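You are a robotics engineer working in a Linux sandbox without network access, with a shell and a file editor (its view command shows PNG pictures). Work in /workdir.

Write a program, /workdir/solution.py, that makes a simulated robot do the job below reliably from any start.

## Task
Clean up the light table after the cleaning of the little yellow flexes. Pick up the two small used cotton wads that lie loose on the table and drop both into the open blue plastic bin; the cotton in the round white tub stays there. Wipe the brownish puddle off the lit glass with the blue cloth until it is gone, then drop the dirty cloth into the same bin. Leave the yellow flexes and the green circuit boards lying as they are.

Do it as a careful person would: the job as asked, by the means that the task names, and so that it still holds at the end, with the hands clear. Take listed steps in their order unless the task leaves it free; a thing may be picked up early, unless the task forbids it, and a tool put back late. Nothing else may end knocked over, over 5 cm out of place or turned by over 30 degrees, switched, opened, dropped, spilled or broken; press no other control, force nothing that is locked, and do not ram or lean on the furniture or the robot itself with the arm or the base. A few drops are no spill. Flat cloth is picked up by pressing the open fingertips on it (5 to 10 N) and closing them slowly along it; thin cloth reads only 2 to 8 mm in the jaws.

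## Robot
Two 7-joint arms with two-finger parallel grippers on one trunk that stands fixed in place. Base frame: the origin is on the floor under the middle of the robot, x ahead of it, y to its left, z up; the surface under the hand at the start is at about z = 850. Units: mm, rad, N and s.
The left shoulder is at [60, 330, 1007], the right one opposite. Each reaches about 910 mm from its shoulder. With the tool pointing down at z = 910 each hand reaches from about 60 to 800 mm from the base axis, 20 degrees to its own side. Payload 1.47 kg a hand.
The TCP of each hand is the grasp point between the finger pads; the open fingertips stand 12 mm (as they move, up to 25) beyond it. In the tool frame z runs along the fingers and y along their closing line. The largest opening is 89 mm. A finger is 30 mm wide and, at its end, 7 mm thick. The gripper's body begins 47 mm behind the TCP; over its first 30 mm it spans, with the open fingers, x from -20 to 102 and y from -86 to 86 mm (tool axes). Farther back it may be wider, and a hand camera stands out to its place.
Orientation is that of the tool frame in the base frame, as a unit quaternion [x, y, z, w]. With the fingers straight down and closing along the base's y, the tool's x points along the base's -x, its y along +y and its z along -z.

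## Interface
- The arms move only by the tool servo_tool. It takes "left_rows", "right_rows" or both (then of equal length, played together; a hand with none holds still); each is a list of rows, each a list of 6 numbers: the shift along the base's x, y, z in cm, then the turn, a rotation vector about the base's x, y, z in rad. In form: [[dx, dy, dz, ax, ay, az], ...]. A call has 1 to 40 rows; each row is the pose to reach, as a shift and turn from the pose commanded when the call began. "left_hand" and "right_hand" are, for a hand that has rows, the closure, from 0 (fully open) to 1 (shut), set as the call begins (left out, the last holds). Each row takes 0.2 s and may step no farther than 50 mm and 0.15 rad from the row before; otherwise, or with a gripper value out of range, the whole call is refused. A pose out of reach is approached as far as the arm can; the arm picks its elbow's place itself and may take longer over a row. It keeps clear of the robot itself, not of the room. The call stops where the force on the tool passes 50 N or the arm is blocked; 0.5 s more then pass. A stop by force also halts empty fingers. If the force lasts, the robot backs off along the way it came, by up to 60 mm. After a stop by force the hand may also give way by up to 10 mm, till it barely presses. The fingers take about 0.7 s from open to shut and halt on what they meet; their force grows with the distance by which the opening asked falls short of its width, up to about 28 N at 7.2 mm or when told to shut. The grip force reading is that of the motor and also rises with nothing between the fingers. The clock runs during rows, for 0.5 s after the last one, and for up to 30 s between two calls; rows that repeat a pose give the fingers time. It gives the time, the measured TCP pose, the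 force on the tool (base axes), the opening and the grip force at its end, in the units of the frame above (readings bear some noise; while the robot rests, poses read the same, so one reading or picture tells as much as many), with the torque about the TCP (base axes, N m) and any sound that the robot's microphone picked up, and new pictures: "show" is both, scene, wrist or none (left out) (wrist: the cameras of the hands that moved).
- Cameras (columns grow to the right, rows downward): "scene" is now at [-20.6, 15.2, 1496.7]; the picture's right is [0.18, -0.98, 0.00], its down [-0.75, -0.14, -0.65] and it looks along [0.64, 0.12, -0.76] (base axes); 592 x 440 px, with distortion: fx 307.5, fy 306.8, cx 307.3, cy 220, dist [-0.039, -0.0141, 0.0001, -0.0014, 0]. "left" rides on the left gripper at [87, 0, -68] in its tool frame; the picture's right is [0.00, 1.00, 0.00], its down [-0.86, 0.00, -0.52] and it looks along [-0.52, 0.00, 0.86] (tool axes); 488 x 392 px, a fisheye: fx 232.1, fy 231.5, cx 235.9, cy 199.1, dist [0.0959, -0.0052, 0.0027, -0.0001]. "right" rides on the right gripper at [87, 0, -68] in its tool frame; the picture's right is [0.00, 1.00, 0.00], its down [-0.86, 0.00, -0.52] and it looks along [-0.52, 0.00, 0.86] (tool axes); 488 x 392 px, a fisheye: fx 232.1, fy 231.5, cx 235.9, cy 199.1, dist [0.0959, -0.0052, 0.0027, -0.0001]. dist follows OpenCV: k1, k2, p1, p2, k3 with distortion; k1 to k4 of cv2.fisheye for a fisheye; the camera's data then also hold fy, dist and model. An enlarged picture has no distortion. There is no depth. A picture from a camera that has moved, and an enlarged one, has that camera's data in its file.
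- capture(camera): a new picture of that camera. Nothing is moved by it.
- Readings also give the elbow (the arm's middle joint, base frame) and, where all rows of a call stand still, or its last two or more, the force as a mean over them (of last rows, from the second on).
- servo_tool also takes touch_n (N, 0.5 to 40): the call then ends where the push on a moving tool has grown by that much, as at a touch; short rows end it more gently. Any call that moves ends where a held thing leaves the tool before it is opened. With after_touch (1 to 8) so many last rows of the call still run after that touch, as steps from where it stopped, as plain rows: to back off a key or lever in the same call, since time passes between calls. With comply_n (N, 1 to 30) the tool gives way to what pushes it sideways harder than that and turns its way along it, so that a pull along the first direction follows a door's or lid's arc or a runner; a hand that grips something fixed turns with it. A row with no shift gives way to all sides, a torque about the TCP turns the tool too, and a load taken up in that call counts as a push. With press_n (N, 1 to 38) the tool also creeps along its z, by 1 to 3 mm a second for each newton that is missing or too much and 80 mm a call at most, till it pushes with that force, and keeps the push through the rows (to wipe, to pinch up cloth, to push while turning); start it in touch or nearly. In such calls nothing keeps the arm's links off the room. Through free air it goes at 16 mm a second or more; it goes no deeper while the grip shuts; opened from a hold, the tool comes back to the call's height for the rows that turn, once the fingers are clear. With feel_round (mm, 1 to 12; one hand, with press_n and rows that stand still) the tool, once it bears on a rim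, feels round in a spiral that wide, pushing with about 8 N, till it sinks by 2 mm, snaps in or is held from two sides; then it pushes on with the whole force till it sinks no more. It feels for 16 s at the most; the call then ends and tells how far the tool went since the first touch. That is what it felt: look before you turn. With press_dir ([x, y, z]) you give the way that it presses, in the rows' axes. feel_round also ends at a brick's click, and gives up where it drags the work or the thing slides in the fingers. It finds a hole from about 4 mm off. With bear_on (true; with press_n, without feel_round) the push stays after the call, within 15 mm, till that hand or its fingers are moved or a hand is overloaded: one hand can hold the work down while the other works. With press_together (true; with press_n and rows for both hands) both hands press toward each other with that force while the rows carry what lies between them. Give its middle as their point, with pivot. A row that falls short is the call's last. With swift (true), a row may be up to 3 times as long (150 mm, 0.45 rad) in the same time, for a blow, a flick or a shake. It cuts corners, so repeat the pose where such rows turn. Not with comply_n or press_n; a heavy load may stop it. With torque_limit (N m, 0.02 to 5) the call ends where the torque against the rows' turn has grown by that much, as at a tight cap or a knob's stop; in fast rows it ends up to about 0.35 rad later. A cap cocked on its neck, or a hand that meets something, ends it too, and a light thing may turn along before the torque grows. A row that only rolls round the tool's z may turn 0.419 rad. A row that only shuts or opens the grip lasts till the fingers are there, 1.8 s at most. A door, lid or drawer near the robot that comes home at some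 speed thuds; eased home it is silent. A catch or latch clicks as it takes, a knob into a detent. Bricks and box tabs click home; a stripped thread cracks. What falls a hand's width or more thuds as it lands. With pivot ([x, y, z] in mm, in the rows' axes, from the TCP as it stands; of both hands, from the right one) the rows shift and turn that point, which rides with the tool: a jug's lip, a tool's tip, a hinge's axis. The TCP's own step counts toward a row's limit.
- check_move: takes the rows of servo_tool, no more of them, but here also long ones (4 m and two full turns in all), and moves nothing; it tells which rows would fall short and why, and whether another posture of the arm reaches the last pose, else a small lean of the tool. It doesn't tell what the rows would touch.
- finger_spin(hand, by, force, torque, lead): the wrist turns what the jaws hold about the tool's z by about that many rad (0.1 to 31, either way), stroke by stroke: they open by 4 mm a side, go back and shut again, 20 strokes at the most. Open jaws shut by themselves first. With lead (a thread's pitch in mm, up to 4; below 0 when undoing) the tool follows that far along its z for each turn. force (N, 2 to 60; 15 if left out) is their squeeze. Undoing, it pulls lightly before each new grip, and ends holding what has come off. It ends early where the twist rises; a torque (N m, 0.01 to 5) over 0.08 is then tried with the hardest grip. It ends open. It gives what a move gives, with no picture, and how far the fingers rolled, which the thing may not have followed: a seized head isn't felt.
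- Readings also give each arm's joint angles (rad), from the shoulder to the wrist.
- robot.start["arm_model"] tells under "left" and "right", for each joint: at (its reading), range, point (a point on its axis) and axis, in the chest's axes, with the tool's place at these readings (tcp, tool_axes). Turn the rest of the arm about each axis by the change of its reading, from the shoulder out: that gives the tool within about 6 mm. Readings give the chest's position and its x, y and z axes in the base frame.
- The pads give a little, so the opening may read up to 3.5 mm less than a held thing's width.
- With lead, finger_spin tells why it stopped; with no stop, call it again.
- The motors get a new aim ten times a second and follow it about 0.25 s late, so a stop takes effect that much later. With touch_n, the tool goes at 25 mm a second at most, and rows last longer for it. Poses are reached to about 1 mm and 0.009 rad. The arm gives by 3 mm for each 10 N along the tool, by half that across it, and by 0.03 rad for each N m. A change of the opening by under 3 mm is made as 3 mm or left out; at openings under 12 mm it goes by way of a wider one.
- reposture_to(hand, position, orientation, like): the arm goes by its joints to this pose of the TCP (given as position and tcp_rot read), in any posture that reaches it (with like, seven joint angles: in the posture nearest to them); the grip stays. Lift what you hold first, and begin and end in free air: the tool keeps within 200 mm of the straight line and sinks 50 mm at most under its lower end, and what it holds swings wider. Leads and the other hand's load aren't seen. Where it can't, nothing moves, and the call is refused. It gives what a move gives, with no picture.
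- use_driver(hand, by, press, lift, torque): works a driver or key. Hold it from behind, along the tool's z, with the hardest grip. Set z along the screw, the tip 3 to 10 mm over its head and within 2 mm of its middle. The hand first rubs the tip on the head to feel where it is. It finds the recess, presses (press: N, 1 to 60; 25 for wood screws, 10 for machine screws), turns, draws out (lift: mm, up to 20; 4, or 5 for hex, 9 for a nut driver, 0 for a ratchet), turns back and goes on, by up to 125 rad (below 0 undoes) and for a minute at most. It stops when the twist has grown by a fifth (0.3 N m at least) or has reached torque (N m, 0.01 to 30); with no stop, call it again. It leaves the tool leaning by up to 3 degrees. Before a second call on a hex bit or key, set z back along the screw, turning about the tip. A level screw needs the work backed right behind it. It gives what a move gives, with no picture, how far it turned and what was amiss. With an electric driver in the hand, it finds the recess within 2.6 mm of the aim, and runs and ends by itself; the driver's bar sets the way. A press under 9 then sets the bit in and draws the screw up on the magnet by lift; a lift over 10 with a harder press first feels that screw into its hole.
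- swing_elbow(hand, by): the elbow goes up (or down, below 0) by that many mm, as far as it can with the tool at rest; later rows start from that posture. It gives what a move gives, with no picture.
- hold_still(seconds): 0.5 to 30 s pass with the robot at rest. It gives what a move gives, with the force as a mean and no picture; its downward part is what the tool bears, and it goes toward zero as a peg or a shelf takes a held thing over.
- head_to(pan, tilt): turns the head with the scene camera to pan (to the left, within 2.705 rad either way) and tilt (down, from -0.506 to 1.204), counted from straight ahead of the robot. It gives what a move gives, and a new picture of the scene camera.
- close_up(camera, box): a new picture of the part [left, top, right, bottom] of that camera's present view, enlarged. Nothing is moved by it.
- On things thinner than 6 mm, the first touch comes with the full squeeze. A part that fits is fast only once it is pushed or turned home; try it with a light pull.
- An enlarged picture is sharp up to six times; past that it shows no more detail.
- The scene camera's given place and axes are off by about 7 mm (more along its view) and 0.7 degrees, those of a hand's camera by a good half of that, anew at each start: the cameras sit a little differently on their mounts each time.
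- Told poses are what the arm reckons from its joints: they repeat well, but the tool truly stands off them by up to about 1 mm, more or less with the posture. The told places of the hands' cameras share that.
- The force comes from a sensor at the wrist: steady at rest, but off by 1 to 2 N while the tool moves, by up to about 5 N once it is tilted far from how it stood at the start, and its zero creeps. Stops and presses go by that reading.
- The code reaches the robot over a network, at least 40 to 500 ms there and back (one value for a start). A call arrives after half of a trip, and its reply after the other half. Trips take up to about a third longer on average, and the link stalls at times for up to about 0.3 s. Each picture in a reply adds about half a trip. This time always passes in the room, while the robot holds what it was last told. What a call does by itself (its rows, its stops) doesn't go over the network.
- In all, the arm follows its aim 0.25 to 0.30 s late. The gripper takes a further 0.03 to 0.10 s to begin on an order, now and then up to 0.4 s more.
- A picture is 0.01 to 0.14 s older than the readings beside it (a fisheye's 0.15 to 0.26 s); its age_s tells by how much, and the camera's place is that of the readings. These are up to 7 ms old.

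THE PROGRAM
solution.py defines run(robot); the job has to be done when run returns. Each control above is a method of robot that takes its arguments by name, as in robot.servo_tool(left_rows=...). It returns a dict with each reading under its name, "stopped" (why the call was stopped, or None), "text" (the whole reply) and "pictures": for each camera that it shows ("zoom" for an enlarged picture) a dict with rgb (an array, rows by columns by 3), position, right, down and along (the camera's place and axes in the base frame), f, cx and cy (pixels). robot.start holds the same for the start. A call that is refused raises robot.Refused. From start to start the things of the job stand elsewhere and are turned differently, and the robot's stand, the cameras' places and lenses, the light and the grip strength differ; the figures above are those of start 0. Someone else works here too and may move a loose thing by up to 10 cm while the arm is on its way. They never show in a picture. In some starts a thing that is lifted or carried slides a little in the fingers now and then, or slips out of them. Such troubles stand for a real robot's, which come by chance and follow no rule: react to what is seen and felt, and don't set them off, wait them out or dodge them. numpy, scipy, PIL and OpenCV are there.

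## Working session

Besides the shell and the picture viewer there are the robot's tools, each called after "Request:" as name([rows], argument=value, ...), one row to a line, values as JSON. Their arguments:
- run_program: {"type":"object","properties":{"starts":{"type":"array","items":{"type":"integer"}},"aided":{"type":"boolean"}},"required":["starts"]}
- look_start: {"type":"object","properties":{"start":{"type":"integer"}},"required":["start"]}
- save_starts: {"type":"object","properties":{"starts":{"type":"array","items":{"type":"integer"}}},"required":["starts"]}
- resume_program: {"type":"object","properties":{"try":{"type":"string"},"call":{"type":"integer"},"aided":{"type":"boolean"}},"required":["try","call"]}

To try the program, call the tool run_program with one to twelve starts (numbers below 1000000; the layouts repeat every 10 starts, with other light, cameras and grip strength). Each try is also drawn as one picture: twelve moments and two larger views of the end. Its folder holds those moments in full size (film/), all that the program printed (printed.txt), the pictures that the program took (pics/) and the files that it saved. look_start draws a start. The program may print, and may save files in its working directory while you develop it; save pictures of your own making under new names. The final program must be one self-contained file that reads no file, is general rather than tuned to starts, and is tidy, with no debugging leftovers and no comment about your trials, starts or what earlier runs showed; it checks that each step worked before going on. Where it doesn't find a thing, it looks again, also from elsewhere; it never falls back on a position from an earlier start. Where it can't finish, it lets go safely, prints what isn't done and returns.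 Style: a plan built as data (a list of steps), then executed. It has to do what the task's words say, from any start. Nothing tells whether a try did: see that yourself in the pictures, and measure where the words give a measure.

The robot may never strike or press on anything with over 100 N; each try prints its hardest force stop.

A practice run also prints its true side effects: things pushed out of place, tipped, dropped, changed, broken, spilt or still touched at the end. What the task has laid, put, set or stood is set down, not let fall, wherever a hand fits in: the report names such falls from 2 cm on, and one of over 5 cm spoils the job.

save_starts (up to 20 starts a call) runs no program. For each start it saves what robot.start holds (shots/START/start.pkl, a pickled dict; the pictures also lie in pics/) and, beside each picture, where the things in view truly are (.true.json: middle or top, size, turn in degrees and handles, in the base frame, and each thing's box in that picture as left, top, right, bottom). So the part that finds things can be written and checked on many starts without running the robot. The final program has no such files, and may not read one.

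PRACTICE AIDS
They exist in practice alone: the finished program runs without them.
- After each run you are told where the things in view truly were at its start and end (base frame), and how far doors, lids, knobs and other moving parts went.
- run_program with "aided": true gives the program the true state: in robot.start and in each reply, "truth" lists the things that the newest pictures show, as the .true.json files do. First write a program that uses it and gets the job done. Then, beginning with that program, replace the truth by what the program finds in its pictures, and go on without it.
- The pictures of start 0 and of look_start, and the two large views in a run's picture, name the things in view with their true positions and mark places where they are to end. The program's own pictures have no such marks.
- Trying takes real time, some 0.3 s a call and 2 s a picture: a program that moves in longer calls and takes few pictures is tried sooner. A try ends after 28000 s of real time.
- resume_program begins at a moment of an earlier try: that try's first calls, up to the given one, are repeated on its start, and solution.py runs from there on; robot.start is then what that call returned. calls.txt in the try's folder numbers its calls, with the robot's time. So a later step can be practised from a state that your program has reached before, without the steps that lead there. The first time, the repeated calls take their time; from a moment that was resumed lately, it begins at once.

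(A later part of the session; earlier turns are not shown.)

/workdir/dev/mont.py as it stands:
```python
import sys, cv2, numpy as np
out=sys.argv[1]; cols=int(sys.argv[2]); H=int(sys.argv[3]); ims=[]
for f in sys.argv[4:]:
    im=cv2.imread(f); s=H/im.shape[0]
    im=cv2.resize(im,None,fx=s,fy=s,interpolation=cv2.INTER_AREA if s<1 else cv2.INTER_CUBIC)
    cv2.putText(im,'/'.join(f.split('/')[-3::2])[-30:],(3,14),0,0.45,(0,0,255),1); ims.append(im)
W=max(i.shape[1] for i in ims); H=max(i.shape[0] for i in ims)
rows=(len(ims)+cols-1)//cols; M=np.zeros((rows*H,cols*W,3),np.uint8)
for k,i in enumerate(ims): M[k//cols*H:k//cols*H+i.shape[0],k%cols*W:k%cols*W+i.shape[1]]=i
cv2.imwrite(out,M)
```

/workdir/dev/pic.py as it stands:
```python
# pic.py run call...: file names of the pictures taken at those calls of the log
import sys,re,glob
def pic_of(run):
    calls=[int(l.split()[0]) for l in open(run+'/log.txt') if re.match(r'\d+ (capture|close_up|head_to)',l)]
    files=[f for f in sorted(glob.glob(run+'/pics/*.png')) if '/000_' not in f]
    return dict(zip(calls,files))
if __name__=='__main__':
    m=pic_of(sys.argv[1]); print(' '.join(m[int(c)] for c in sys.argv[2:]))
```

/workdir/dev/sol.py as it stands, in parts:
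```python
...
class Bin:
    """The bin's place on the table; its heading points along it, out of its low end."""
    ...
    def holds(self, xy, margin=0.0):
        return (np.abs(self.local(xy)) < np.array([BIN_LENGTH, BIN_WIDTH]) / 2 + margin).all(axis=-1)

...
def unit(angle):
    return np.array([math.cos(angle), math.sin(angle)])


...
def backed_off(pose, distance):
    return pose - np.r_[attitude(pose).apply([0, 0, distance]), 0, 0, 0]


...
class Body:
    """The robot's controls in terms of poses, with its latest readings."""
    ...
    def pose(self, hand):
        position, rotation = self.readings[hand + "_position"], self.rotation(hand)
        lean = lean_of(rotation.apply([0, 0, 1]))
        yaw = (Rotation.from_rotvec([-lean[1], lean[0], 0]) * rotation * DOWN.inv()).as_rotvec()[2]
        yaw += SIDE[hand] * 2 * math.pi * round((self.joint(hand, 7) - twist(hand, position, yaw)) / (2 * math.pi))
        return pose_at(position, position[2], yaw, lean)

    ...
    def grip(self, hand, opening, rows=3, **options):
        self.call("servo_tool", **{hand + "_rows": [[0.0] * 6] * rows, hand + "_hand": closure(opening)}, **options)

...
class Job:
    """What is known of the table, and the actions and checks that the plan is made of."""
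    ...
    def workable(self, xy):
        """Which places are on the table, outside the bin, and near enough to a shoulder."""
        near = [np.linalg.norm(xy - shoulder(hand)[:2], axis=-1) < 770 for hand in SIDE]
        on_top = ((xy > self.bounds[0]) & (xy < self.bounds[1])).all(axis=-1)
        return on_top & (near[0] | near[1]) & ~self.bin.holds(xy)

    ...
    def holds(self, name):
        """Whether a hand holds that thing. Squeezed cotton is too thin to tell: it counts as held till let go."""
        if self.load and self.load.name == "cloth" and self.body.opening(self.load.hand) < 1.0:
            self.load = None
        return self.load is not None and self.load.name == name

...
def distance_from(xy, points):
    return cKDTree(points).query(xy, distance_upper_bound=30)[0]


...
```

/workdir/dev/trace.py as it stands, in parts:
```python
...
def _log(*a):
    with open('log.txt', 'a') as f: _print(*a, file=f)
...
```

View /workdir/view/a.png

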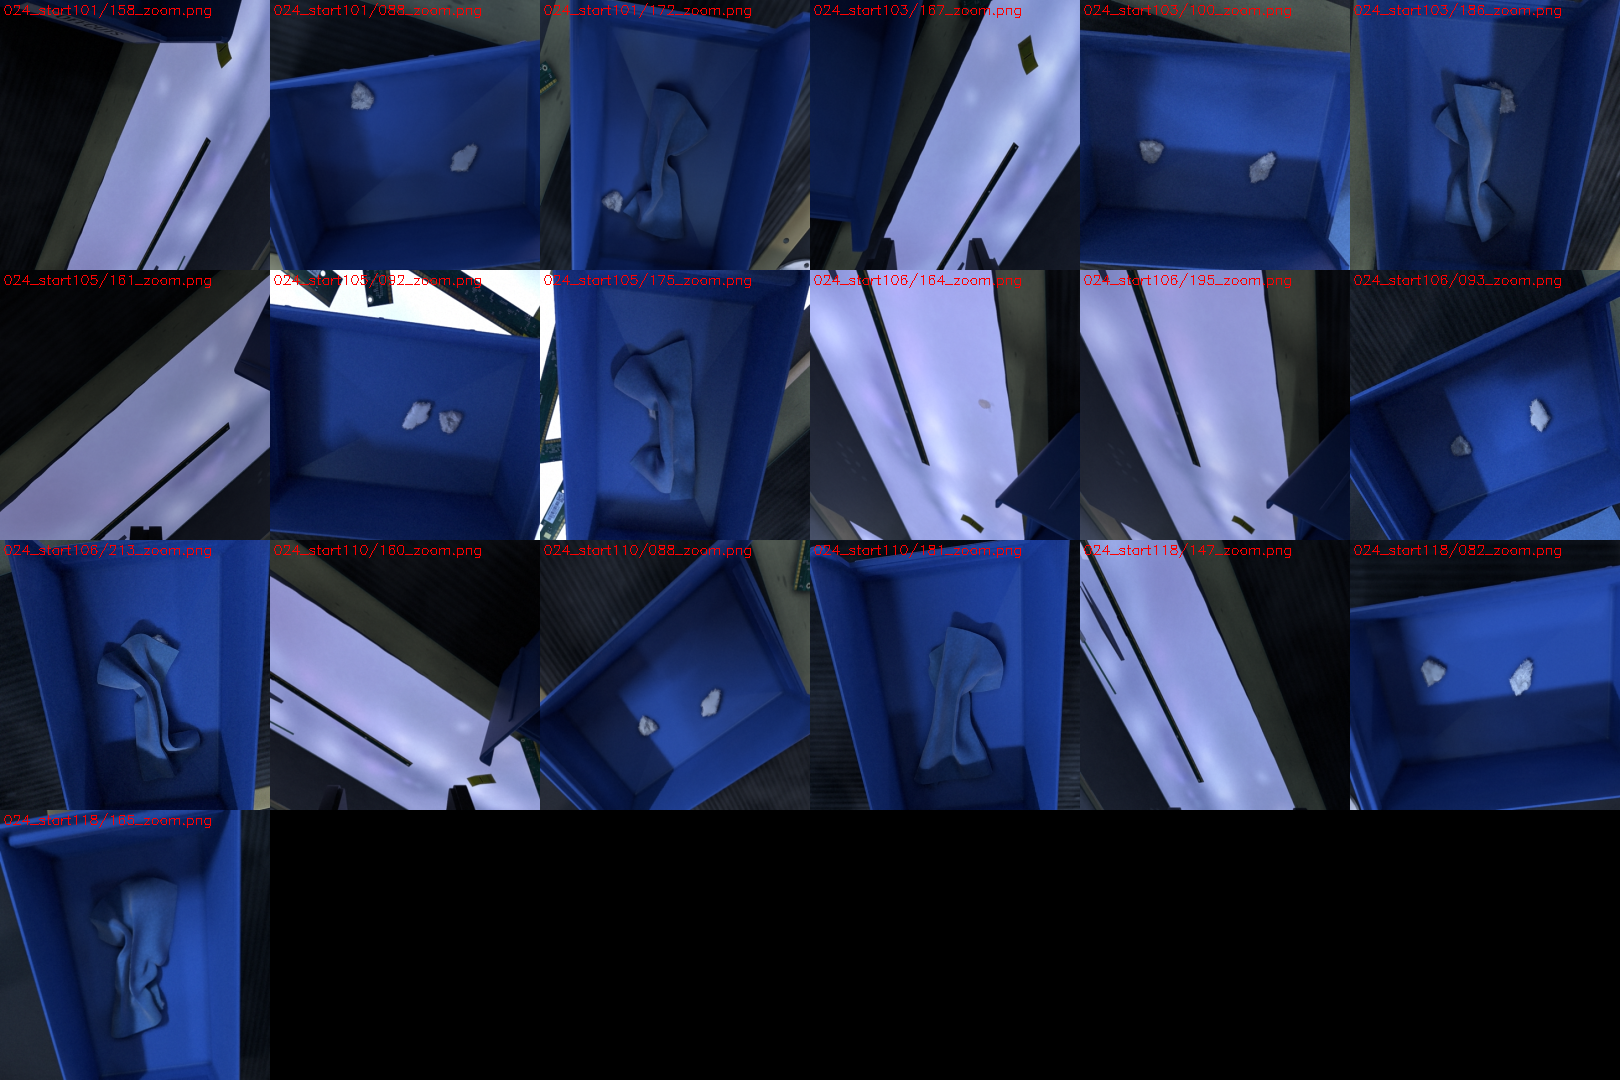

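```bash
cd /workdir; for s in 106 110; do echo == $s; grep -v "capture\|close_up" runs/024_start$s/log.txt | awk '/plan_wipe/{f=1} f' | grep -v "press_n\|_hand'" | sed -e 's/ F=.* el=/ el=/' | cut -c1-170 | tail -32; done
```

```text
== 106
138 t=302.6 servo left n=13 {} p=[ 322.   96. 1167.] [ 2.09 -0.   -0.  ] el=1294 j=[-1.8, 0.4, 2.7, 1.8, -0.2, 1.7, -0.1]  
139 t=304.0 swing left n=0 {} p=[ 322.   97. 1167.] [ 2.09 -0.   -0.  ] el=1299 j=[-2.3, 0.4, 3.0, 1.8, -0.0, 1.7, -0.3]  
   > refit_bin Bin([334.4  75. ], 80) (0.2s)
   > plan_wipe [[553.36, 24.13, 875.02, 3.14, 0.0, 0.0], [553.36, -5.87, 875.02, 3.14, 0.0, 0.0]] (3.4s)
141 t=310.9 servo left n=12 {} p=[ 554.    9. 1101.] [ 3.14 -0.    0.01] el=1237 j=[-2.2, -0.5, 2.5, 1.0, 0.3, 1.7, 0.4]  
142 t=312.4 swing left n=0 {} p=[ 554.    9. 1101.] [ 3.14 -0.    0.01] el=1238 j=[-2.2, -0.5, 2.5, 1.0, 0.3, 1.7, 0.4]  
143 t=321.5 servo left n=22 {'touch_n': 7} p=[554.   9. 897.] [3.14 0.   0.  ] el=1236 j=[-2.0, -0.5, 2.5, 1.6, 0.4, 1.1, 0.4]  
144 t=324.5 servo left n=17 {'touch_n': 2.5} p=[553.   8. 880.] [ 3.14  0.   -0.  ] el=1233 j=[-2.1, -0.6, 2.5, 1.6, 0.4, 1.1, 0.4] stopped in row 12 (left hand): the for
155 t=342.7 servo left n=13 {} p=[ 552.   11. 1097.] [ 3.14 -0.01  0.  ] el=1238 j=[-2.1, -0.5, 2.4, 1.1, 0.4, 1.7, 0.4]  
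156 t=346.4 servo left n=15 {} p=[ 330.  260. 1101.] [3.14 0.   0.01] el=1237 j=[-2.0, 0.8, 2.6, 2.2, -0.4, 1.7, 0.7]  
157 t=347.8 swing left n=0 {} p=[ 330.  260. 1101.] [3.14 0.   0.01] el=1263 j=[-2.4, 0.7, 2.9, 2.2, -0.2, 1.6, 0.5]  
158 t=354.1 servo right n=28 {} p=[ 335. -114. 1101.] [-4.71  0.62  0.39] el=1049 j=[-0.7, -1.6, 0.6, 2.6, 1.2, 1.5, 1.3]  
159 t=356.2 swing right n=0 {} p=[ 335. -114. 1101.] [-4.71  0.62  0.4 ] el=1203 j=[0.5, -1.0, 0.1, 2.7, 0.1, 0.7, 2.2]  
   > inspect_glass None (0.1s)
##### Done: the puddle is wiped off the glass.
   > plan_drop [[326.57, 76.43, 1100.71, 2.97, 0.0, 0.0], [326.57, 76.43, 965.0, 2.97, 0.0, 0.0]] (0.0s)
161 t=362.8 servo right n=28 {} p=[ 290. -451. 1190.] [-2.   -0.01  0.  ] el=1171 j=[1.3, -1.1, -0.5, 1.8, -0.6, 2.3, -0.6]  
162 t=365.1 swing right n=0 {} p=[ 290. -450. 1190.] [-2. -0.  0.] el=1275 j=[-0.3, -0.6, -0.1, 1.9, -0.1, 1.8, -1.5]  
163 t=367.6 servo left n=9 {} p=[ 327.   76. 1101.] [ 2.97 -0.   -0.01] el=1294 j=[-1.8, 0.4, 2.7, 2.0, -0.2, 1.5, 0.8]  
164 t=368.9 swing left n=0 {} p=[ 326.   76. 1101.] [ 2.97 -0.   -0.01] el=1299 j=[-2.2, 0.4, 3.0, 2.0, -0.1, 1.5, 0.6]  
   > refit_bin Bin([334.4  75. ], 80) (0.3s)
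166 t=375.8 servo left n=15 {'touch_n': 7} p=[327.  76. 965.] [ 2.97 -0.    0.  ] el=1296 j=[-1.8, 0.4, 2.6, 2.4, -0.2, 1.1, 0.8]  
172 t=385.9 servo left n=8 {} p=[ 326.   77. 1101.] [2.97 0.   0.  ] el=1293 j=[-1.8, 0.4, 2.7, 2.0, -0.2, 1.5, 0.8]  
173 t=387.5 servo left n=4 {} p=[ 310.   82. 1167.] [ 2.88  0.   -0.  ] el=1294 j=[-1.7, 0.4, 2.7, 1.8, -0.2, 1.7, 0.7]  
174 t=388.8 swing left n=0 {} p=[ 310.   82. 1167.] [ 2.88  0.   -0.  ] el=1299 j=[-2.1, 0.4, 3.0, 1.8, -0.1, 1.7, 0.6]  
   > find_bin Bin([335.  76.], 441) (1.1s)
   > cloth_on_floor True (0.0s)
##### Done: the cloth is in the bin.
177 t=393.2 servo left n=10 {} p=[ 290.  450. 1190.] [ 1.99  0.   -0.  ] el=1172 j=[-1.9, 1.1, 2.6, 1.8, -0.6, 2.3, -0.6]  
178 t=395.0 swing left n=0 {} p=[ 290.  450. 1190.] [ 1.99 -0.   -0.  ] el=1259 j=[-2.8, 0.7, 2.7, 1.9, -0.3, 1.9, -1.2]  
179 t=399.7 repos left n=0 {} p=[ 290.  450. 1190.] [ 2. -0. -0.] el=1276 j=[-0.5, -0.6, 0.0, 1.9, 0.0, 1.8, -1.6]  
##### Done: the hands are clear.
== 110
   > plan_wipe [[513.62, 8.83, 875.02, -1.57, 0.0, 0.0], [584.62, 8.83, 875.02, -1.57, 0.0, 0.0], [513.62, -11.92, 875.02, -1.57, 0.0, 0.0], [584.62, -11.92, 875.02, -1.5
100 t=196.2 servo right n=14 {} p=[ 550.  -12. 1102.] [-1.58  0.    0.  ] el=1237 j=[0.0, 0.6, 0.9, 1.1, -0.4, 1.7, -0.8]  
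101 t=197.2 swing right n=0 {} p=[ 550.  -12. 1102.] [-1.58  0.    0.  ] el=1243 j=[0.1, 0.5, 0.7, 1.1, -0.3, 1.7, -0.8]  
102 t=206.2 servo right n=22 {'touch_n': 7} p=[549. -12. 897.] [-1.57 -0.   -0.  ] el=1239 j=[0.0, 0.5, 0.7, 1.6, -0.4, 1.1, -0.8]  
103 t=208.9 servo right n=16 {'touch_n': 2.5} p=[550. -12. 881.] [-1.57 -0.   -0.  ] el=1235 j=[0.1, 0.6, 0.6, 1.7, -0.4, 1.1, -0.8] stopped in row 11 (right hand): the f
126 t=251.6 servo right n=13 {} p=[ 548.  -13. 1097.] [-1.57 -0.01 -0.01] el=1246 j=[0.2, 0.5, 0.6, 1.1, -0.3, 1.7, -0.9]  
127 t=255.2 servo right n=15 {} p=[ 330. -260. 1102.] [-1.57 -0.    0.  ] el=1265 j=[-0.1, -0.7, 0.2, 2.2, 0.2, 1.6, -1.5]  
128 t=259.3 servo left n=17 {} p=[ 407.   35. 1088.] [ 0.52  0.47 -0.15] el=1294 j=[0.4, -0.4, 0.3, 2.3, -0.1, 0.8, -1.8]  
129 t=260.2 swing left n=0 {} p=[ 407.   36. 1088.] [ 0.52  0.47 -0.15] el=1294 j=[0.4, -0.4, 0.3, 2.3, -0.1, 0.8, -1.8]  
   > inspect_glass None (0.2s)
##### Done: the puddle is wiped off the glass.
   > plan_drop [[326.78, 151.43, 1101.57, -3.05, 0.0, 0.0], [326.78, 151.43, 965.0, -3.05, 0.0, 0.0]] (0.0s)
131 t=264.4 servo left n=17 {} p=[ 289.  450. 1190.] [ 2. -0.  0.] el=1271 j=[-0.1, -0.7, -0.2, 1.9, -0.1, 1.8, -1.4]  
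132 t=268.7 servo right n=18 {} p=[ 327.  151. 1101.] [-3.05  0.   -0.  ] el=1242 j=[-1.2, -0.6, 1.8, 1.3, 0.6, 1.7, 0.6]  
133 t=270.0 swing right n=0 {} p=[ 327.  152. 1101.] [-3.05  0.   -0.  ] el=1269 j=[-1.5, -0.4, 2.4, 1.3, 0.2, 1.6, 0.8]  
   > refit_bin Bin([334.7 152.2], 95) (0.1s)
135 t=276.5 servo right n=15 {'touch_n': 7} p=[327. 151. 965.] [-3.06  0.   -0.  ] el=1268 j=[-1.4, -0.4, 2.4, 1.7, 0.3, 1.2, 0.8]  
145 t=291.5 servo right n=8 {} p=[ 327.  152. 1102.] [-3.05 -0.    0.  ] el=1268 j=[-1.5, -0.4, 2.3, 1.3, 0.3, 1.6, 0.8]  
146 t=292.9 servo right n=4 {} p=[ 310.  152. 1167.] [-3.14  0.    0.  ] el=1259 j=[-1.6, -0.4, 2.4, 1.0, 0.3, 1.8, 0.9]  
147 t=294.3 swing right n=0 {} p=[ 310.  152. 1167.] [-3.14  0.    0.  ] el=1260 j=[-1.6, -0.4, 2.4, 1.0, 0.3, 1.8, 0.9]  
   > find_bin Bin([333.4 150.5], 96) (1.0s)
   > cloth_on_floor True (0.0s)
##### Done: the cloth is in the bin.
150 t=299.1 servo right n=15 {} p=[ 289. -450. 1190.] [-2.    0.01 -0.  ] el=1129 j=[-1.5, 1.3, 2.7, 1.8, -0.7, 2.5, -0.3]  
151 t=301.2 swing right n=0 {} p=[ 290. -450. 1190.] [-2.  0. -0.] el=1265 j=[-3.0, 0.7, 2.8, 1.9, -0.2, 1.9, -1.3]  
152 t=305.7 repos right n=0 {} p=[ 290. -450. 1190.] [-2.  0.  0.] el=1275 j=[-0.5, -0.6, 0.0, 1.9, 0.0, 1.8, -1.6]  
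##### Done: the hands are clear.
```

```bash
cd /workdir; cat > dev/faults.py <<'E'

# development faults
_run = run
def run(robot):
    rng = np.random.default_rng(int(robot.start['pictures']['scene']['rgb'].astype(np.int64).sum()))
    todo = set(FAULTS)
    jobs = []
    init = Job.__init__
    def grab(self, robot): init(self, robot); jobs.append(self)
    Job.__init__ = grab
    def spill(body, hand, what):
        _log('!!!!! FAULT', what); body.grip(hand, 40, rows=4); body.grip(hand, 0, rows=4)
    fly, move = Body.fly, Body.move
    count = {'wad': 0, 'cloth': 0, 'wipe': 0}
    when = {'wad': rng.integers(1, 3), 'cloth': rng.integers(1, 5), 'wipe': rng.integers(2, 12)}
    def bad_fly(self, hand, pose, *a, **k):
        load = jobs[0].load
        if load and load.hand == hand and load.name + '_slip' in todo:
            count[load.name] += 1
            if count[load.name] == when[load.name]:
                todo.discard(load.name + '_slip'); now = self.pose(hand)
                move(self, hand, [now + (pose - now) * rng.uniform(0.05, 0.7)], 25); spill(self, hand, load.name + ' slips')
        return fly(self, hand, pose, *a, **k)
    def bad_move(self, hand, poses, *a, **k):
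        if k.get('press_n') == 6 and 'wipe_slip' in todo:
            count['wipe'] += 1
            if count['wipe'] == when['wipe']:
                todo.discard('wipe_slip'); _log('!!!!! FAULT cloth slips while wiping')
                now = self.pose(hand); self.grip(hand, 20); move(self, hand, [backed_off(now, 45)], 10); self.grip(hand, 0, rows=4); move(self, hand, [backed_off(now, 15)], 10)
        return move(self, hand, poses, *a, **k)
    Body.fly, Body.move = bad_fly, bad_move
    measure = Job.measure_wad
    skip = [rng.integers(0, 2)]
    def bad_measure(self, hand, guess):
        r = measure(self, hand, guess)
        if r and 'wad_moved' in todo:
            skip[0] -= 1
            if skip[0] < 0:
                todo.discard('wad_moved')
                for _ in range(50):
                    d = rng.uniform(12, 100) * unit(rng.uniform(0, 6.28))
                    if not self.bin.holds(r[0].middle + d, 30) and self.workable(r[0].middle + d) and distance_from(r[0].middle + d, r[1]) > 28: break
                _log('!!!!! FAULT wad believed off by', d.round()); r = r[0]._replace(middle=r[0].middle + d, points=r[0].points + d), r[1]
        return r
    Job.measure_wad = bad_measure
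    look = Job.look_into_bin
    looks = [rng.integers(1, 6)]
    def bad_look(self, hand):
        look(self, hand); looks[0] -= 1
        if looks[0] == 0 and 'bin_moved' in todo:
            d = rng.uniform(25, 100) * unit(rng.uniform(0, 6.28)); _log('!!!!! FAULT bin believed off by', d.round())
            self.bin = Bin(*(self.bin.middle + d), self.bin.heading + rng.normal() * 0.15)
    Job.look_into_bin = bad_look
    _run(robot)
E
cat > dev/build.sh <<'E'
#!/bin/bash
# build.sh: dev/sol.py only; build.sh trace: solution.py with the trace; build.sh faults a,b: with faults; build.sh go: plain solution.py
cd /workdir; cat src/[0-9]*.py > dev/sol.py; python3 -m py_compile dev/sol.py || exit 1
[ "$1" = go ] && cp dev/sol.py solution.py
[ "$1" = trace ] && cat dev/sol.py dev/trace.py > solution.py
[ "$1" = faults ] && { cat dev/sol.py dev/trace.py dev/faults.py; echo "FAULTS = '$2'.split(',')"; } > solution.py
true
E
dev/build.sh faults wad_slip,cloth_slip
```

```text
(no output)
```

Request:
run_program(starts=[40,41,42,43,45,47], aided=true)

```text
start 40: the program ran to its end; ended at 989 s after 619 calls; force stops 0; side effects: cloth was laid on the spill, not wiped over it; picture: runs/025_start40/film.png
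truly, at the start (base frame, mm): used cotton wad middle [530.0, -161.0, 853.0]; parts bin middle [331.0, 148.0, 912.0], turned 96.0 degrees; cotton wad middle [608.0, 160.0, 854.0]; microfibre cloth middle [343.0, -202.0, 851.0], its own corners [[266.0, -128.0, 851.0], [270.0, -275.0, 851.0], [417.0, -275.0, 851.0], [413.0, -128.0, 851.0]], 100% lying open; driver flex middle [597.0, 203.0, 850.0], turned -28.0 degrees
truly, at the end (base frame, mm): used cotton wad middle [285.0, 140.0, 857.0]; parts bin middle [331.0, 148.0, 912.0], turned 96.0 degrees; cotton wad middle [593.0, 102.0, 857.0]; microfibre cloth middle [328.0, 120.0, 863.0], its own corners [[242.0, 78.0, 855.0], [353.0, 85.0, 857.0], [392.0, 156.0, 865.0], [386.0, 86.0, 855.0]], 45% lying open; driver flex middle [499.0, 564.0, 850.0], turned -18.0 degrees; middle of the flex middle [512.0, 560.0, 850.0], turned to 0.0 degrees (shut 0.0, open 80.0); curled end of the flex middle [539.0, -375.0, 856.0], turned to 1.3 degrees (shut 0.0, open 80.0); curled end of the flex middle [525.0, 556.0, 852.0], turned to 1.3 degrees (shut 0.0, open 80.0); middle of the flex middle [540.0, -362.0, 854.0], turned to 0.0 degrees (shut 0.0, open 80.0); driver flex middle [541.0, -349.0, 854.0], turned -94.0 degrees; clear flex box middle [555.0, -360.0, 864.0], turned -90.0 degrees; curled end of the flex middle [573.0, -373.0, 856.0], turned to 1.3 degrees (shut 0.0, open 80.0); middle of the flex middle [572.0, -360.0, 854.0], turned to 0.0 degrees (shut 0.0, open 80.0)
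truly, parts that move: middle of the flex turns from 0 (shut) to 80 (open) degrees: 0 at the start, 0 to 0 on the way, 0 at the end; curled end of the flex turns from 0 (shut) to 80 (open) degrees: 1.3 at the start, 1.3 to 1.3 on the way, 1.3 at the end; middle of the flex turns from 0 (shut) to 80 (open) degrees: 0 at the start, 0 to 0 on the way, 0 at the end; curled end of the flex turns from 0 (shut) to 80 (open) degrees: 1.3 at the start, 1.3 to 1.3 on the way, 1.3 at the end; curled end of the flex turns from 0 (shut) to 80 (open) degrees: 1.3 at the start, 1.3 to 1.3 on the way, 1.3 at the end; curled end of the flex turns from 0 (shut) to 80 (open) degrees: 1.3 at the start, 1.3 to 1.3 on the way, 1.3 at the end; middle of the flex turns from 0 (shut) to 80 (open) degrees: 0 at the start, 0 to 0 on the way, 0 at the end; curled end of the flex turns from 0 (shut) to 80 (open) degrees: 1.3 at the start, 1.3 to 1.3 on the way, 1.3 at the end
Done: the bin is found.
Done: the first cotton wad is in the bin.
Setback: the wad is not to be seen in the bin.
Done: the second cotton wad is in the bin.
Setback: the cloth is not in the fingers.
Setback: the cloth is not in view.
Setback: the cloth is not in view.
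Setback: the cloth is not in view.
Setback: the cloth is not in view.
Setback: the cloth is not in view.
Setback: the cloth is not in view.
NOT done: the puddle is wiped off the glass.
Setback: the cloth is not in view.
Setback: the cloth is not in view.
Setback: the cloth is not in view.
Setback: the cloth is not in view.
Setback: the cloth is not in view.
Setback: the cloth is not in view.
NOT done: the cloth is in the bin.
Done: the hands are clear.

start 41: the program ran to its end; ended at 958 s after 451 calls; force stops 0; side effects: none; picture: runs/025_start41/film.png
truly, at the start (base frame, mm): used cotton wad middle [530.0, -111.0, 853.0]; parts bin middle [362.0, 246.0, 912.0], turned 21.0 degrees; cotton wad middle [608.0, 210.0, 854.0]; microfibre cloth middle [343.0, -152.0, 851.0], its own corners [[266.0, -78.0, 851.0], [270.0, -225.0, 851.0], [417.0, -225.0, 851.0], [413.0, -78.0, 851.0]], 100% lying open; curled end of the flex middle [539.0, -325.0, 856.0], turned to 1.3 degrees (shut 0.0, open 80.0); middle of the flex middle [540.0, -312.0, 854.0], turned to 0.0 degrees (shut 0.0, open 80.0); driver flex middle [541.0, -299.0, 854.0], turned -94.0 degrees; clear flex box middle [555.0, -310.0, 864.0], turned -90.0 degrees; curled end of the flex middle [573.0, -323.0, 856.0], turned to 1.3 degrees (shut 0.0, open 80.0); middle of the flex middle [572.0, -310.0, 854.0], turned to 0.0 degrees (shut 0.0, open 80.0); driver flex middle [571.0, -297.0, 854.0], turned -87.0 degrees
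truly, at the end (base frame, mm): parts bin middle [362.0, 246.0, 912.0], turned 21.0 degrees; microfibre cloth middle [407.0, 189.0, 874.0], its own corners [[378.0, 253.0, 855.0], [364.0, 130.0, 871.0], [419.0, 121.0, 874.0], [420.0, 258.0, 855.0]], 35% lying open; driver flex middle [499.0, 614.0, 850.0], turned -18.0 degrees; curled end of the flex middle [539.0, -325.0, 856.0], turned to 1.3 degrees (shut 0.0, open 80.0); middle of the flex middle [512.0, 610.0, 850.0], turned to 0.0 degrees (shut 0.0, open 80.0); curled end of the flex middle [524.0, 606.0, 852.0], turned to 1.3 degrees (shut 0.0, open 80.0); middle of the flex middle [540.0, -312.0, 854.0], turned to 0.0 degrees (shut 0.0, open 80.0); driver flex middle [541.0, -299.0, 854.0], turned -94.0 degrees; clear flex box middle [555.0, -310.0, 864.0], turned -90.0 degrees
truly, parts that move: curled end of the flex turns from 0 (shut) to 80 (open) degrees: 1.3 at the start, 1.3 to 1.3 on the way, 1.3 at the end; middle of the flex turns from 0 (shut) to 80 (open) degrees: 0 at the start, 0 to 0 on the way, 0 at the end; curled end of the flex turns from 0 (shut) to 80 (open) degrees: 1.3 at the start, 1.3 to 1.3 on the way, 1.3 at the end; middle of the flex turns from 0 (shut) to 80 (open) degrees: 0 at the start, 0 to 0 on the way, 0 at the end; middle of the flex turns from 0 (shut) to 80 (open) degrees: 0 at the start, 0 to 0 on the way, 0 at the end; curled end of the flex turns from 0 (shut) to 80 (open) degrees: 1.3 at the start, 1.3 to 1.3 on the way, 1.3 at the end; middle of the flex turns from 0 (shut) to 80 (open) degrees: 0 at the start, 0 to 0 on the way, 0 at the end; curled end of the flex turns from 0 (shut) to 80 (open) degrees: 1.3 at the start, 1.3 to 1.3 on the way, 1.3 at the end
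Done: the bin is found.
Setback: the wad is not to be seen in the bin.
Done: the first cotton wad is in the bin.
Done: the second cotton wad is in the bin.
Done: the puddle is wiped off the glass.
Setback: the cloth is not in view.
Setback: the cloth is not in view.
Setback: the cloth is not in view.
Setback: the cloth is not in view.
Setback: the cloth is not in view.
Setback: the cloth is not in view.
NOT done: the cloth is in the bin.
Done: the hands are clear.

start 42: the program ran to its end; ended at 773 s after 373 calls; force stops 0; side effects: none; picture: runs/025_start42/film.png
truly, at the start (base frame, mm): used cotton wad middle [530.0, -111.0, 853.0]; parts bin middle [341.0, 223.0, 912.0], turned 129.0 degrees; cotton wad middle [608.0, 210.0, 854.0]; microfibre cloth middle [343.0, -152.0, 851.0], its own corners [[266.0, -78.0, 851.0], [270.0, -225.0, 851.0], [417.0, -225.0, 851.0], [413.0, -78.0, 851.0]], 100% lying open; curled end of the flex middle [539.0, -325.0, 856.0], turned to 1.3 degrees (shut 0.0, open 80.0); driver flex middle [541.0, -299.0, 854.0], turned -94.0 degrees; clear flex box middle [555.0, -310.0, 864.0], turned -90.0 degrees; curled end of the flex middle [573.0, -323.0, 856.0], turned to 1.3 degrees (shut 0.0, open 80.0); middle of the flex middle [572.0, -310.0, 854.0], turned to 0.0 degrees (shut 0.0, open 80.0); driver flex middle [571.0, -297.0, 854.0], turned -87.0 degrees
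truly, at the end (base frame, mm): used cotton wad middle [305.0, 197.0, 857.0]; parts bin middle [341.0, 223.0, 912.0], turned 129.0 degrees; cotton wad middle [345.0, 234.0, 858.0]; microfibre cloth middle [504.0, 95.0, 860.0], its own corners [[487.0, 173.0, 851.0], [454.0, 50.0, 851.0], [528.0, 26.0, 851.0], [527.0, 158.0, 851.0]], 39% lying open; driver flex middle [499.0, 614.0, 850.0], turned -18.0 degrees; curled end of the flex middle [539.0, -325.0, 856.0], turned to 1.3 degrees (shut 0.0, open 80.0); middle of the flex middle [512.0, 610.0, 850.0], turned to 0.0 degrees (shut 0.0, open 80.0); curled end of the flex middle [524.0, 606.0, 852.0], turned to 1.3 degrees (shut 0.0, open 80.0); middle of the flex middle [540.0, -312.0, 854.0], turned to 0.0 degrees (shut 0.0, open 80.0); driver flex middle [541.0, -299.0, 854.0], turned -94.0 degrees; clear flex box middle [555.0, -310.0, 864.0], turned -90.0 degrees
truly, parts that move: curled end of the flex turns from 0 (shut) to 80 (open) degrees: 1.3 at the start, 1.3 to 1.3 on the way, 1.3 at the end; curled end of the flex turns from 0 (shut) to 80 (open) degrees: 1.3 at the start, 1.3 to 1.3 on the way, 1.3 at the end; middle of the flex turns from 0 (shut) to 80 (open) degrees: 0 at the start, 0 to 0 on the way, 0 at the end; middle of the flex turns from 0 (shut) to 80 (open) degrees: 0 at the start, 0 to 0 on the way, 0 at the end; curled end of the flex turns from 0 (shut) to 80 (open) degrees: 1.3 at the start, 1.3 to 1.3 on the way, 1.3 at the end; middle of the flex turns from 0 (shut) to 80 (open) degrees: 0 at the start, 0 to 0 on the way, 0 at the end; curled end of the flex turns from 0 (shut) to 80 (open) degrees: 1.3 at the start, 1.3 to 1.3 on the way, 1.3 at the end; tweezer leg turns from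 0 (shut) to 4 (open) degrees: -0 at the start, -0 to -0 on the way, -0 at the end
Done: the bin is found.
Setback: the wad is not to be seen in the bin.
Done: the first cotton wad is in the bin.
Done: the second cotton wad is in the bin.
Setback: the glass is hidden there.
Setback: the cloth has moved.
Setback: the cloth has moved.
Setback: the cloth has moved.
Setback: the cloth has moved.
Setback: the cloth has moved.
Setback: the cloth has moved.
NOT done: the puddle is wiped off the glass.
Setback: the cloth has moved.
Setback: the cloth has moved.
Setback: the cloth has moved.
Setback: the cloth has moved.
Setback: the cloth has moved.
Setback: the cloth has moved.
NOT done: the cloth is in the bin.
Done: the hands are clear.

start 43: the program crashed; ended at 458 s after 208 calls; force stops 0; side effects: cloth was laid on the spill, not wiped over it; picture: runs/025_start43/film.png
truly, at the start (base frame, mm): used cotton wad middle [530.0, -111.0, 853.0]; parts bin middle [380.0, 60.0, 912.0], turned 11.0 degrees; cotton wad middle [608.0, 210.0, 854.0]; microfibre cloth middle [343.0, -152.0, 851.0], its own corners [[266.0, -78.0, 851.0], [270.0, -225.0, 851.0], [417.0, -225.0, 851.0], [413.0, -78.0, 851.0]], 100% lying open; driver flex middle [541.0, -299.0, 854.0], turned -94.0 degrees; middle of the flex middle [540.0, -312.0, 854.0], turned to 0.0 degrees (shut 0.0, open 80.0); clear flex box middle [555.0, -310.0, 864.0], turned -90.0 degrees; curled end of the flex middle [539.0, -325.0, 856.0], turned to 1.3 degrees (shut 0.0, open 80.0); driver flex middle [571.0, -297.0, 854.0], turned -87.0 degrees; middle of the flex middle [572.0, -310.0, 854.0], turned to 0.0 degrees (shut 0.0, open 80.0); curled end of the flex middle [573.0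, -323.0, 856.0], turned to 1.3 degrees (shut 0.0, open 80.0); driver flex middle [597.0, 253.0, 850.0], turned -28.0 degrees
truly, at the end (base frame, mm): used cotton wad middle [458.0, -96.0, 853.0]; parts bin middle [380.0, 60.0, 912.0], turned 11.0 degrees; cotton wad middle [608.0, 210.0, 854.0]; microfibre cloth middle [367.0, -8.0, 876.0], its own corners [[360.0, 69.0, 859.0], [347.0, -60.0, 865.0], [362.0, -75.0, 872.0], [409.0, 53.0, 855.0]], 43% lying open; driver flex middle [597.0, 253.0, 850.0], turned -28.0 degrees; middle of the flex middle [608.0, 247.0, 850.0], turned to 0.0 degrees (shut 0.0, open 80.0); curled end of the flex middle [620.0, 241.0, 852.0], turned to 1.3 degrees (shut 0.0, open 80.0); curled end of the flex middle [539.0, -325.0, 856.0], turned to 1.3 degrees (shut 0.0, open 80.0); middle of the flex middle [540.0, -312.0, 854.0], turned to 0.0 degrees (shut 0.0, open 80.0); driver flex middle [541.0, -299.0, 854.0], turned -94.0 degrees; clear flex box middle [555.0, -310.0, 864.0], turned -90.0 degrees
truly, parts that move: middle of the flex turns from 0 (shut) to 80 (open) degrees: 0 at the start, 0 to 0 on the way, 0 at the end; curled end of the flex turns from 0 (shut) to 80 (open) degrees: 1.3 at the start, 1.3 to 1.3 on the way, 1.3 at the end; middle of the flex turns from 0 (shut) to 80 (open) degrees: 0 at the start, 0 to 0 on the way, 0 at the end; curled end of the flex turns from 0 (shut) to 80 (open) degrees: 1.3 at the start, 1.3 to 1.3 on the way, 1.3 at the end; middle of the flex turns from 0 (shut) to 80 (open) degrees: 0 at the start, 0 to 0 on the way, 0 at the end; curled end of the flex turns from 0 (shut) to 80 (open) degrees: 1.3 at the start, 1.3 to 1.3 on the way, 1.3 at the end; middle of the flex turns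 from 0 (shut) to 80 (open) degrees: 0 at the start, 0 to 0 on the way, 0 at the end; curled end of the flex turns from 0 (shut) to 80 (open) degrees: 1.3 at the start, 1.3 to 1.3 on the way, 1.3 at the end
Done: the bin is found.
Setback: the wad is not to be seen in the bin.
Setback: the wad has moved.
Setback: the wad has moved.
Setback: the wad has moved.
Setback: the wad has moved.
Setback: the wad has moved.
NOT done: the first cotton wad is in the bin.
Setback: the wad has moved.
Setback: the wad has moved.
Setback: the wad has moved.
Setback: the wad has moved.
Setback: the wad has moved.
Setback: the wad has moved.
NOT done: the second cotton wad is in the bin.
Traceback (most recent call last):
  File "solution.py", line 1452, in run
    _run(robot)
    ~~~~^^^^^^^
  File "solution.py", line 1352, in run
    print("Done:" if carry_out(job, step) else "NOT done:", step.aim + ".")
                     ~~~~~~~~~^^^^^^^^^^^
  File "solution.py", line 1343, in carry_out
    step.action(job)
    ~~~~~~~~~~~^^^^^
  File "solution.py", line 1214, in wipe
    self.body.travel(hand, self.over(hand, first[:2] + away_from(self.bin, first[:2]), first[3]), 25)
                           ~~~~~~~~~^^^^^^^^^^^^^^^^^^^^^^^^^^^^^^^^^^^^^^^^^^^^^^^^^^^^^^^^^^^^
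  File "solution.py", line 1065, in over
    pose = aloft(hand, xy, yaw, self.load.hang)
                                ^^^^^^^^^^^^^^
AttributeError: 'NoneType' object has no attribute 'hang'

start 45: the program ran to its end; ended at 424 s after 188 calls; force stops 0; side effects: none; picture: runs/025_start45/film.png
truly, at the start (base frame, mm): used cotton wad middle [530.0, -61.0, 853.0]; parts bin middle [572.0, 355.0, 912.0], turned -141.0 degrees; cotton wad middle [666.0, 250.0, 854.0]; microfibre cloth middle [343.0, -102.0, 851.0], its own corners [[266.0, -28.0, 851.0], [270.0, -175.0, 851.0], [417.0, -175.0, 851.0], [413.0, -28.0, 851.0]], 100% lying open; driver flex middle [541.0, -249.0, 854.0], turned -94.0 degrees; middle of the flex middle [540.0, -262.0, 854.0], turned to 0.0 degrees (shut 0.0, open 80.0); clear flex box middle [555.0, -260.0, 864.0], turned -90.0 degrees; curled end of the flex middle [539.0, -275.0, 856.0], turned to 1.3 degrees (shut 0.0, open 80.0); driver flex middle [571.0, -247.0, 854.0], turned -87.0 degrees; middle of the flex middle [572.0, -260.0, 854.0], turned to 0.0 degrees (shut 0.0, open 80.0); curled end of the flex middle [573.0, -273.0, 856.0], turned to 1.3 degrees (shut 0.0, open 80.0); long circuit board middle [669.0, -44.0, 851.0], turned -91.0 degrees
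truly, at the end (base frame, mm): parts bin middle [572.0, 355.0, 912.0], turned -141.0 degrees; microfibre cloth middle [500.0, 295.0, 889.0], its own corners [[439.0, 352.0, 851.0], [547.0, 268.0, 851.0], [544.0, 277.0, 976.0], [498.0, 330.0, 857.0]], 26% lying open
truly, parts that move: middle of the flex turns from 0 (shut) to 80 (open) degrees: 0 at the start, 0 to 0 on the way, 0 at the end; curled end of the flex turns from 0 (shut) to 80 (open) degrees: 1.3 at the start, 1.3 to 1.3 on the way, 1.3 at the end; middle of the flex turns from 0 (shut) to 80 (open) degrees: 0 at the start, 0 to 0 on the way, 0 at the end; curled end of the flex turns from 0 (shut) to 80 (open) degrees: 1.3 at the start, 1.3 to 1.3 on the way, 1.3 at the end; curled end of the flex turns from 0 (shut) to 80 (open) degrees: 1.3 at the start, 1.3 to 1.4 on the way, 1.3 at the end; middle of the flex turns from 0 (shut) to 80 (open) degrees: 0 at the start, 0 to 0 on the way, 0 at the end; tweezer leg turns from 0 (shut) to 4 (open) degrees: -0 at the start, -0 to -0 on the way, -0 at the end; solvent dish slides from 0 (shut) to 6 (open) mm: -0 at the start, -0 to -0 on the way, -0 at the end
Done: the bin is found.
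Done: the first cotton wad is in the bin.
Done: the second cotton wad is in the bin.
Done: the puddle is wiped off the glass.
Setback: the cloth is not in the fingers.
Setback: the cloth has moved.
Setback: the cloth has moved.
Setback: the cloth has moved.
Setback: the cloth has moved.
Setback: the cloth has moved.
NOT done: the cloth is in the bin.
Done: the hands are clear.

start 47: the program ran to its end; ended at 844 s after 453 calls; force stops 0; side effects: none; picture: runs/025_start47/film.png
truly, at the start (base frame, mm): used cotton wad middle [530.0, -161.0, 853.0]; parts bin middle [311.0, 216.0, 912.0], turned 22.0 degrees; cotton wad middle [608.0, 160.0, 854.0]; microfibre cloth middle [343.0, -202.0, 851.0], its own corners [[266.0, -128.0, 851.0], [270.0, -275.0, 851.0], [417.0, -275.0, 851.0], [413.0, -128.0, 851.0]], 100% lying open; curled end of the flex middle [539.0, -375.0, 856.0], turned to 1.3 degrees (shut 0.0, open 80.0); middle of the flex middle [540.0, -362.0, 854.0], turned to 0.0 degrees (shut 0.0, open 80.0); clear flex box middle [555.0, -360.0, 864.0], turned -90.0 degrees; driver flex middle [597.0, 204.0, 850.0], turned -28.0 degrees; driver flex middle [571.0, -347.0, 854.0], turned -87.0 degrees; middle of the flex middle [572.0, -360.0, 854.0], turned to 0.0 degrees (shut 0.0, open 80.0); curled end of the flex middle [573.0, -373.0, 856.0], turned to 1.3 degrees (shut 0.0, open 80.0); middle of the flex middle [608.0, 197.0, 850.0], turned to 0.0 degrees (shut 0.0, open 80.0); curled end of the flex middle [620.0, 191.0, 852.0], turned to 1.3 degrees (shut 0.0, open 80.0)
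truly, at the end (base frame, mm): used cotton wad middle [299.0, 259.0, 857.0]; parts bin middle [311.0, 216.0, 912.0], turned 22.0 degrees; cotton wad middle [326.0, 214.0, 859.0]; microfibre cloth middle [515.0, -27.0, 859.0], its own corners [[506.0, -100.0, 851.0], [514.0, -90.0, 853.0], [543.0, 50.0, 851.0], [515.0, 33.0, 852.0]], 38% lying open; curled end of the flex middle [539.0, -375.0, 856.0], turned to 1.3 degrees (shut 0.0, open 80.0); curled end of the flex middle [524.0, 556.0, 852.0], turned to 1.3 degrees (shut 0.0, open 80.0); middle of the flex middle [540.0, -362.0, 854.0], turned to 0.0 degrees (shut 0.0, open 80.0); driver flex middle [541.0, -349.0, 854.0], turned -94.0 degrees; clear flex box middle [555.0, -360.0, 864.0], turned -90.0 degrees; curled end of the flex middle [573.0, -373.0, 856.0], turned to 1.3 degrees (shut 0.0, open 80.0); middle of the flex middle [572.0, -360.0, 854.0], turned to 0.0 degrees (shut 0.0, open 80.0); driver flex middle [571.0, -347.0, 854.0], turned -87.0 degrees
truly, parts that move: curled end of the flex turns from 0 (shut) to 80 (open) degrees: 1.3 at the start, 1.3 to 1.3 on the way, 1.3 at the end; middle of the flex turns from 0 (shut) to 80 (open) degrees: 0 at the start, 0 to 0 on the way, 0 at the end; middle of the flex turns from 0 (shut) to 80 (open) degrees: 0 at the start, 0 to 0 on the way, 0 at the end; curled end of the flex turns from 0 (shut) to 80 (open) degrees: 1.3 at the start, 1.3 to 1.3 on the way, 1.3 at the end; middle of the flex turns from 0 (shut) to 80 (open) degrees: 0 at the start, 0 to 0 on the way, 0 at the end; curled end of the flex turns from 0 (shut) to 80 (open) degrees: 1.3 at the start, 1.3 to 1.3 on the way, 1.3 at the end; middle of the flex turns from 0 (shut) to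 80 (open) degrees: 0 at the start, 0 to 0 on the way, 0 at the end; curled end of the flex turns from 0 (shut) to 80 (open) degrees: 1.3 at the start, 1.3 to 1.3 on the way, 1.3 at the end
Done: the bin is found.
Setback: the wad is not to be seen in the bin.
Done: the first cotton wad is in the bin.
Done: the second cotton wad is in the bin.
Setback: the glass is hidden there.
Setback: the cloth has moved.
Setback: the cloth has moved.
Setback: the cloth has moved.
Setback: the cloth has moved.
Setback: the cloth has moved.
Setback: the cloth has moved.
NOT done: the puddle is wiped off the glass.
Setback: the cloth has moved.
Setback: the cloth has moved.
Setback: the cloth has moved.
Setback: the cloth has moved.
Setback: the cloth has moved.
Setback: the cloth has moved.
NOT done: the cloth is in the bin.
Done: the hands are clear.
```

```bash
cd /workdir; grep -v "servo\|swing" runs/025_start40/log.txt | sed -n '/FAULT wad/,/second cotton/p' | grep -v "find_bin\|head_to" | cut -c1-170 | head -70; echo; grep -v "servo\|swing" runs/025_start43/log.txt | sed -n '/FAULT wad/,/has moved/p' | cut -c1-200 | tail -14;  for s in 42 47 45; do grep -B1 "cloth_is_at" runs/025_start$s/log.txt | head -5 | tail -2; done
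```

```text
!!!!! FAULT wad slips
      TRUTH cotton wad [593.0, 102.0, 857.0] 
67 capture {'camera': 'left'}
   > refit_bin Bin([334.2 147.9], 95) (0.4s)
76 capture {'camera': 'left'}
77 close_up {'camera': 'left', 'box': [152, 23, 320, 178]}
   > wads_on_floor 1 (0.1s)
##### Setback: the wad is not to be seen in the bin.
81 close_up {'camera': 'scene', 'box': [222, 162, 399, 248]}
   > find_wads [] (1.6s)
82 close_up {'camera': 'scene', 'box': [79, 162, 264, 248]}
   > find_wads [] (1.4s)
83 close_up {'camera': 'scene', 'box': [355, 162, 540, 248]}
   > find_wads [] (0.9s)
84 close_up {'camera': 'scene', 'box': [194, 228, 429, 370]}
   > find_wads [Wad([300.4 146.3] c=1.5 16x22)] (0.6s)
85 close_up {'camera': 'scene', 'box': [16, 228, 254, 370]}
   > find_wads [Wad([300.6 146.5] c=1.4 15x22)] (0.6s)
86 close_up {'camera': 'scene', 'box': [367, 228, 592, 369]}
   > find_wads [] (0.4s)
88 capture {'camera': 'left'}
   > find_wads [] (1.0s)
90 capture {'camera': 'left'}
   > find_wads [Wad([288.  137.9] c=1.2 19x21)] (0.5s)
92 capture {'camera': 'left'}
   > find_wads [Wad([285.  140.9] c=1.9 20x22)] (0.7s)
94 capture {'camera': 'left'}
   > find_wads [Wad([284.6 137.9] c=1.6 19x22)] (0.4s)
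96 capture {'camera': 'left'}
   > find_wads [Wad([288.9 140.1] c=1.5 21x21)] (0.9s)
98 capture {'camera': 'left'}
   > find_wads [Wad([594.6 100.8] c=4.7 15x30)] (1.2s)
100 close_up {'camera': 'left', 'box': [141, 0, 326, 157]}
   > find_wads [] (0.2s)
101 capture {'camera': 'left'}
   > find_wads [] (0.3s)
   > measure_wad None (0.6s)
103 capture {'camera': 'left'}
   > find_wads [] (1.6s)
105 capture {'camera': 'left'}
   > find_wads [] (0.3s)
107 capture {'camera': 'left'}
   > find_wads [] (0.8s)
109 capture {'camera': 'left'}
   > find_wads [] (1.3s)
111 capture {'camera': 'left'}
   > find_wads [] (0.3s)
113 capture {'camera': 'left'}
   > find_wads [] (0.9s)
115 capture {'camera': 'left'}
   > find_wads [] (1.4s)
118 capture {'camera': 'right'}
   > find_wads [] (0.5s)
120 capture {'camera': 'right'}
   > find_wads [] (1.0s)
122 capture {'camera': 'right'}
   > find_wads [] (0.5s)
126 capture {'camera': 'left'}
127 close_up {'camera': 'left', 'box': [166, 34, 331, 175]}
   > wads_on_floor 1 (0.1s)
##### Done: the second cotton wad is in the bin.

46 close_up {'camera': 'right', 'box': [161, 59, 312, 158]}
   > wads_on_floor 0 (0.0s)
##### Setback: the wad is not to be seen in the bin.
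50 close_up {'camera': 'left', 'box': [145, 0, 330, 158]}
   > find_wads [Wad([607.1 206.4] c=6.4 21x30)] (0.2s)
52 close_up {'camera': 'left', 'box': [145, 0, 329, 158]}
   > find_wads [Wad([611.9 207.5] c=5.2 21x30)] (0.2s)
   > measure_wad [Wad([609.  209.3] c=5.2 21x30), 950 pts at [610. 243.]] (0.6s)
54 capture {'camera': 'left'}
   > find_bin Bin([379.   58.5], 370) (1.0s)
   > plan_wad_grasp [[607.13, 206.79, 1028.8, 4.37, 0.0, -0.0], [607.13, 206.79, 898.24, 4.37, 0.0, -0.0], [607.13, 206.79, 874.24, 4.37, 0.0, -0.0], 38.696965312975806] (0.1s)
57 close_up {'camera': 'left', 'box': [138, 124, 318, 278]}
   > find_wads [Wad([605.1 199.6] c=5.9 22x35)] (0.1s)
##### Setback: the wad has moved.
178 capture {'camera': 'left'}
   > cloth_is_at False (0.0s)
183 capture {'camera': 'left'}
   > cloth_is_at False (0.0s)
142 capture {'camera': 'left'}
   > cloth_is_at False (0.0s)
```

```bash
cd /workdir; python3 dev/mont.py view/a.png 4 330 $(python3 dev/pic.py runs/025_start40 81 100) $(python3 dev/pic.py runs/025_start43 57) $(python3 dev/pic.py runs/025_start42 178) $(python3 dev/pic.py runs/025_start47 183) $(python3 dev/pic.py runs/025_start45 142) $(for s in 42 45; do python3 dev/pic.py runs/025_start$s $(grep -B1 "find_cloth" runs/025_start$s/log.txt | grep capture | tail -1 | cut -d' ' -f1); done)
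```

```text
(no output)
```

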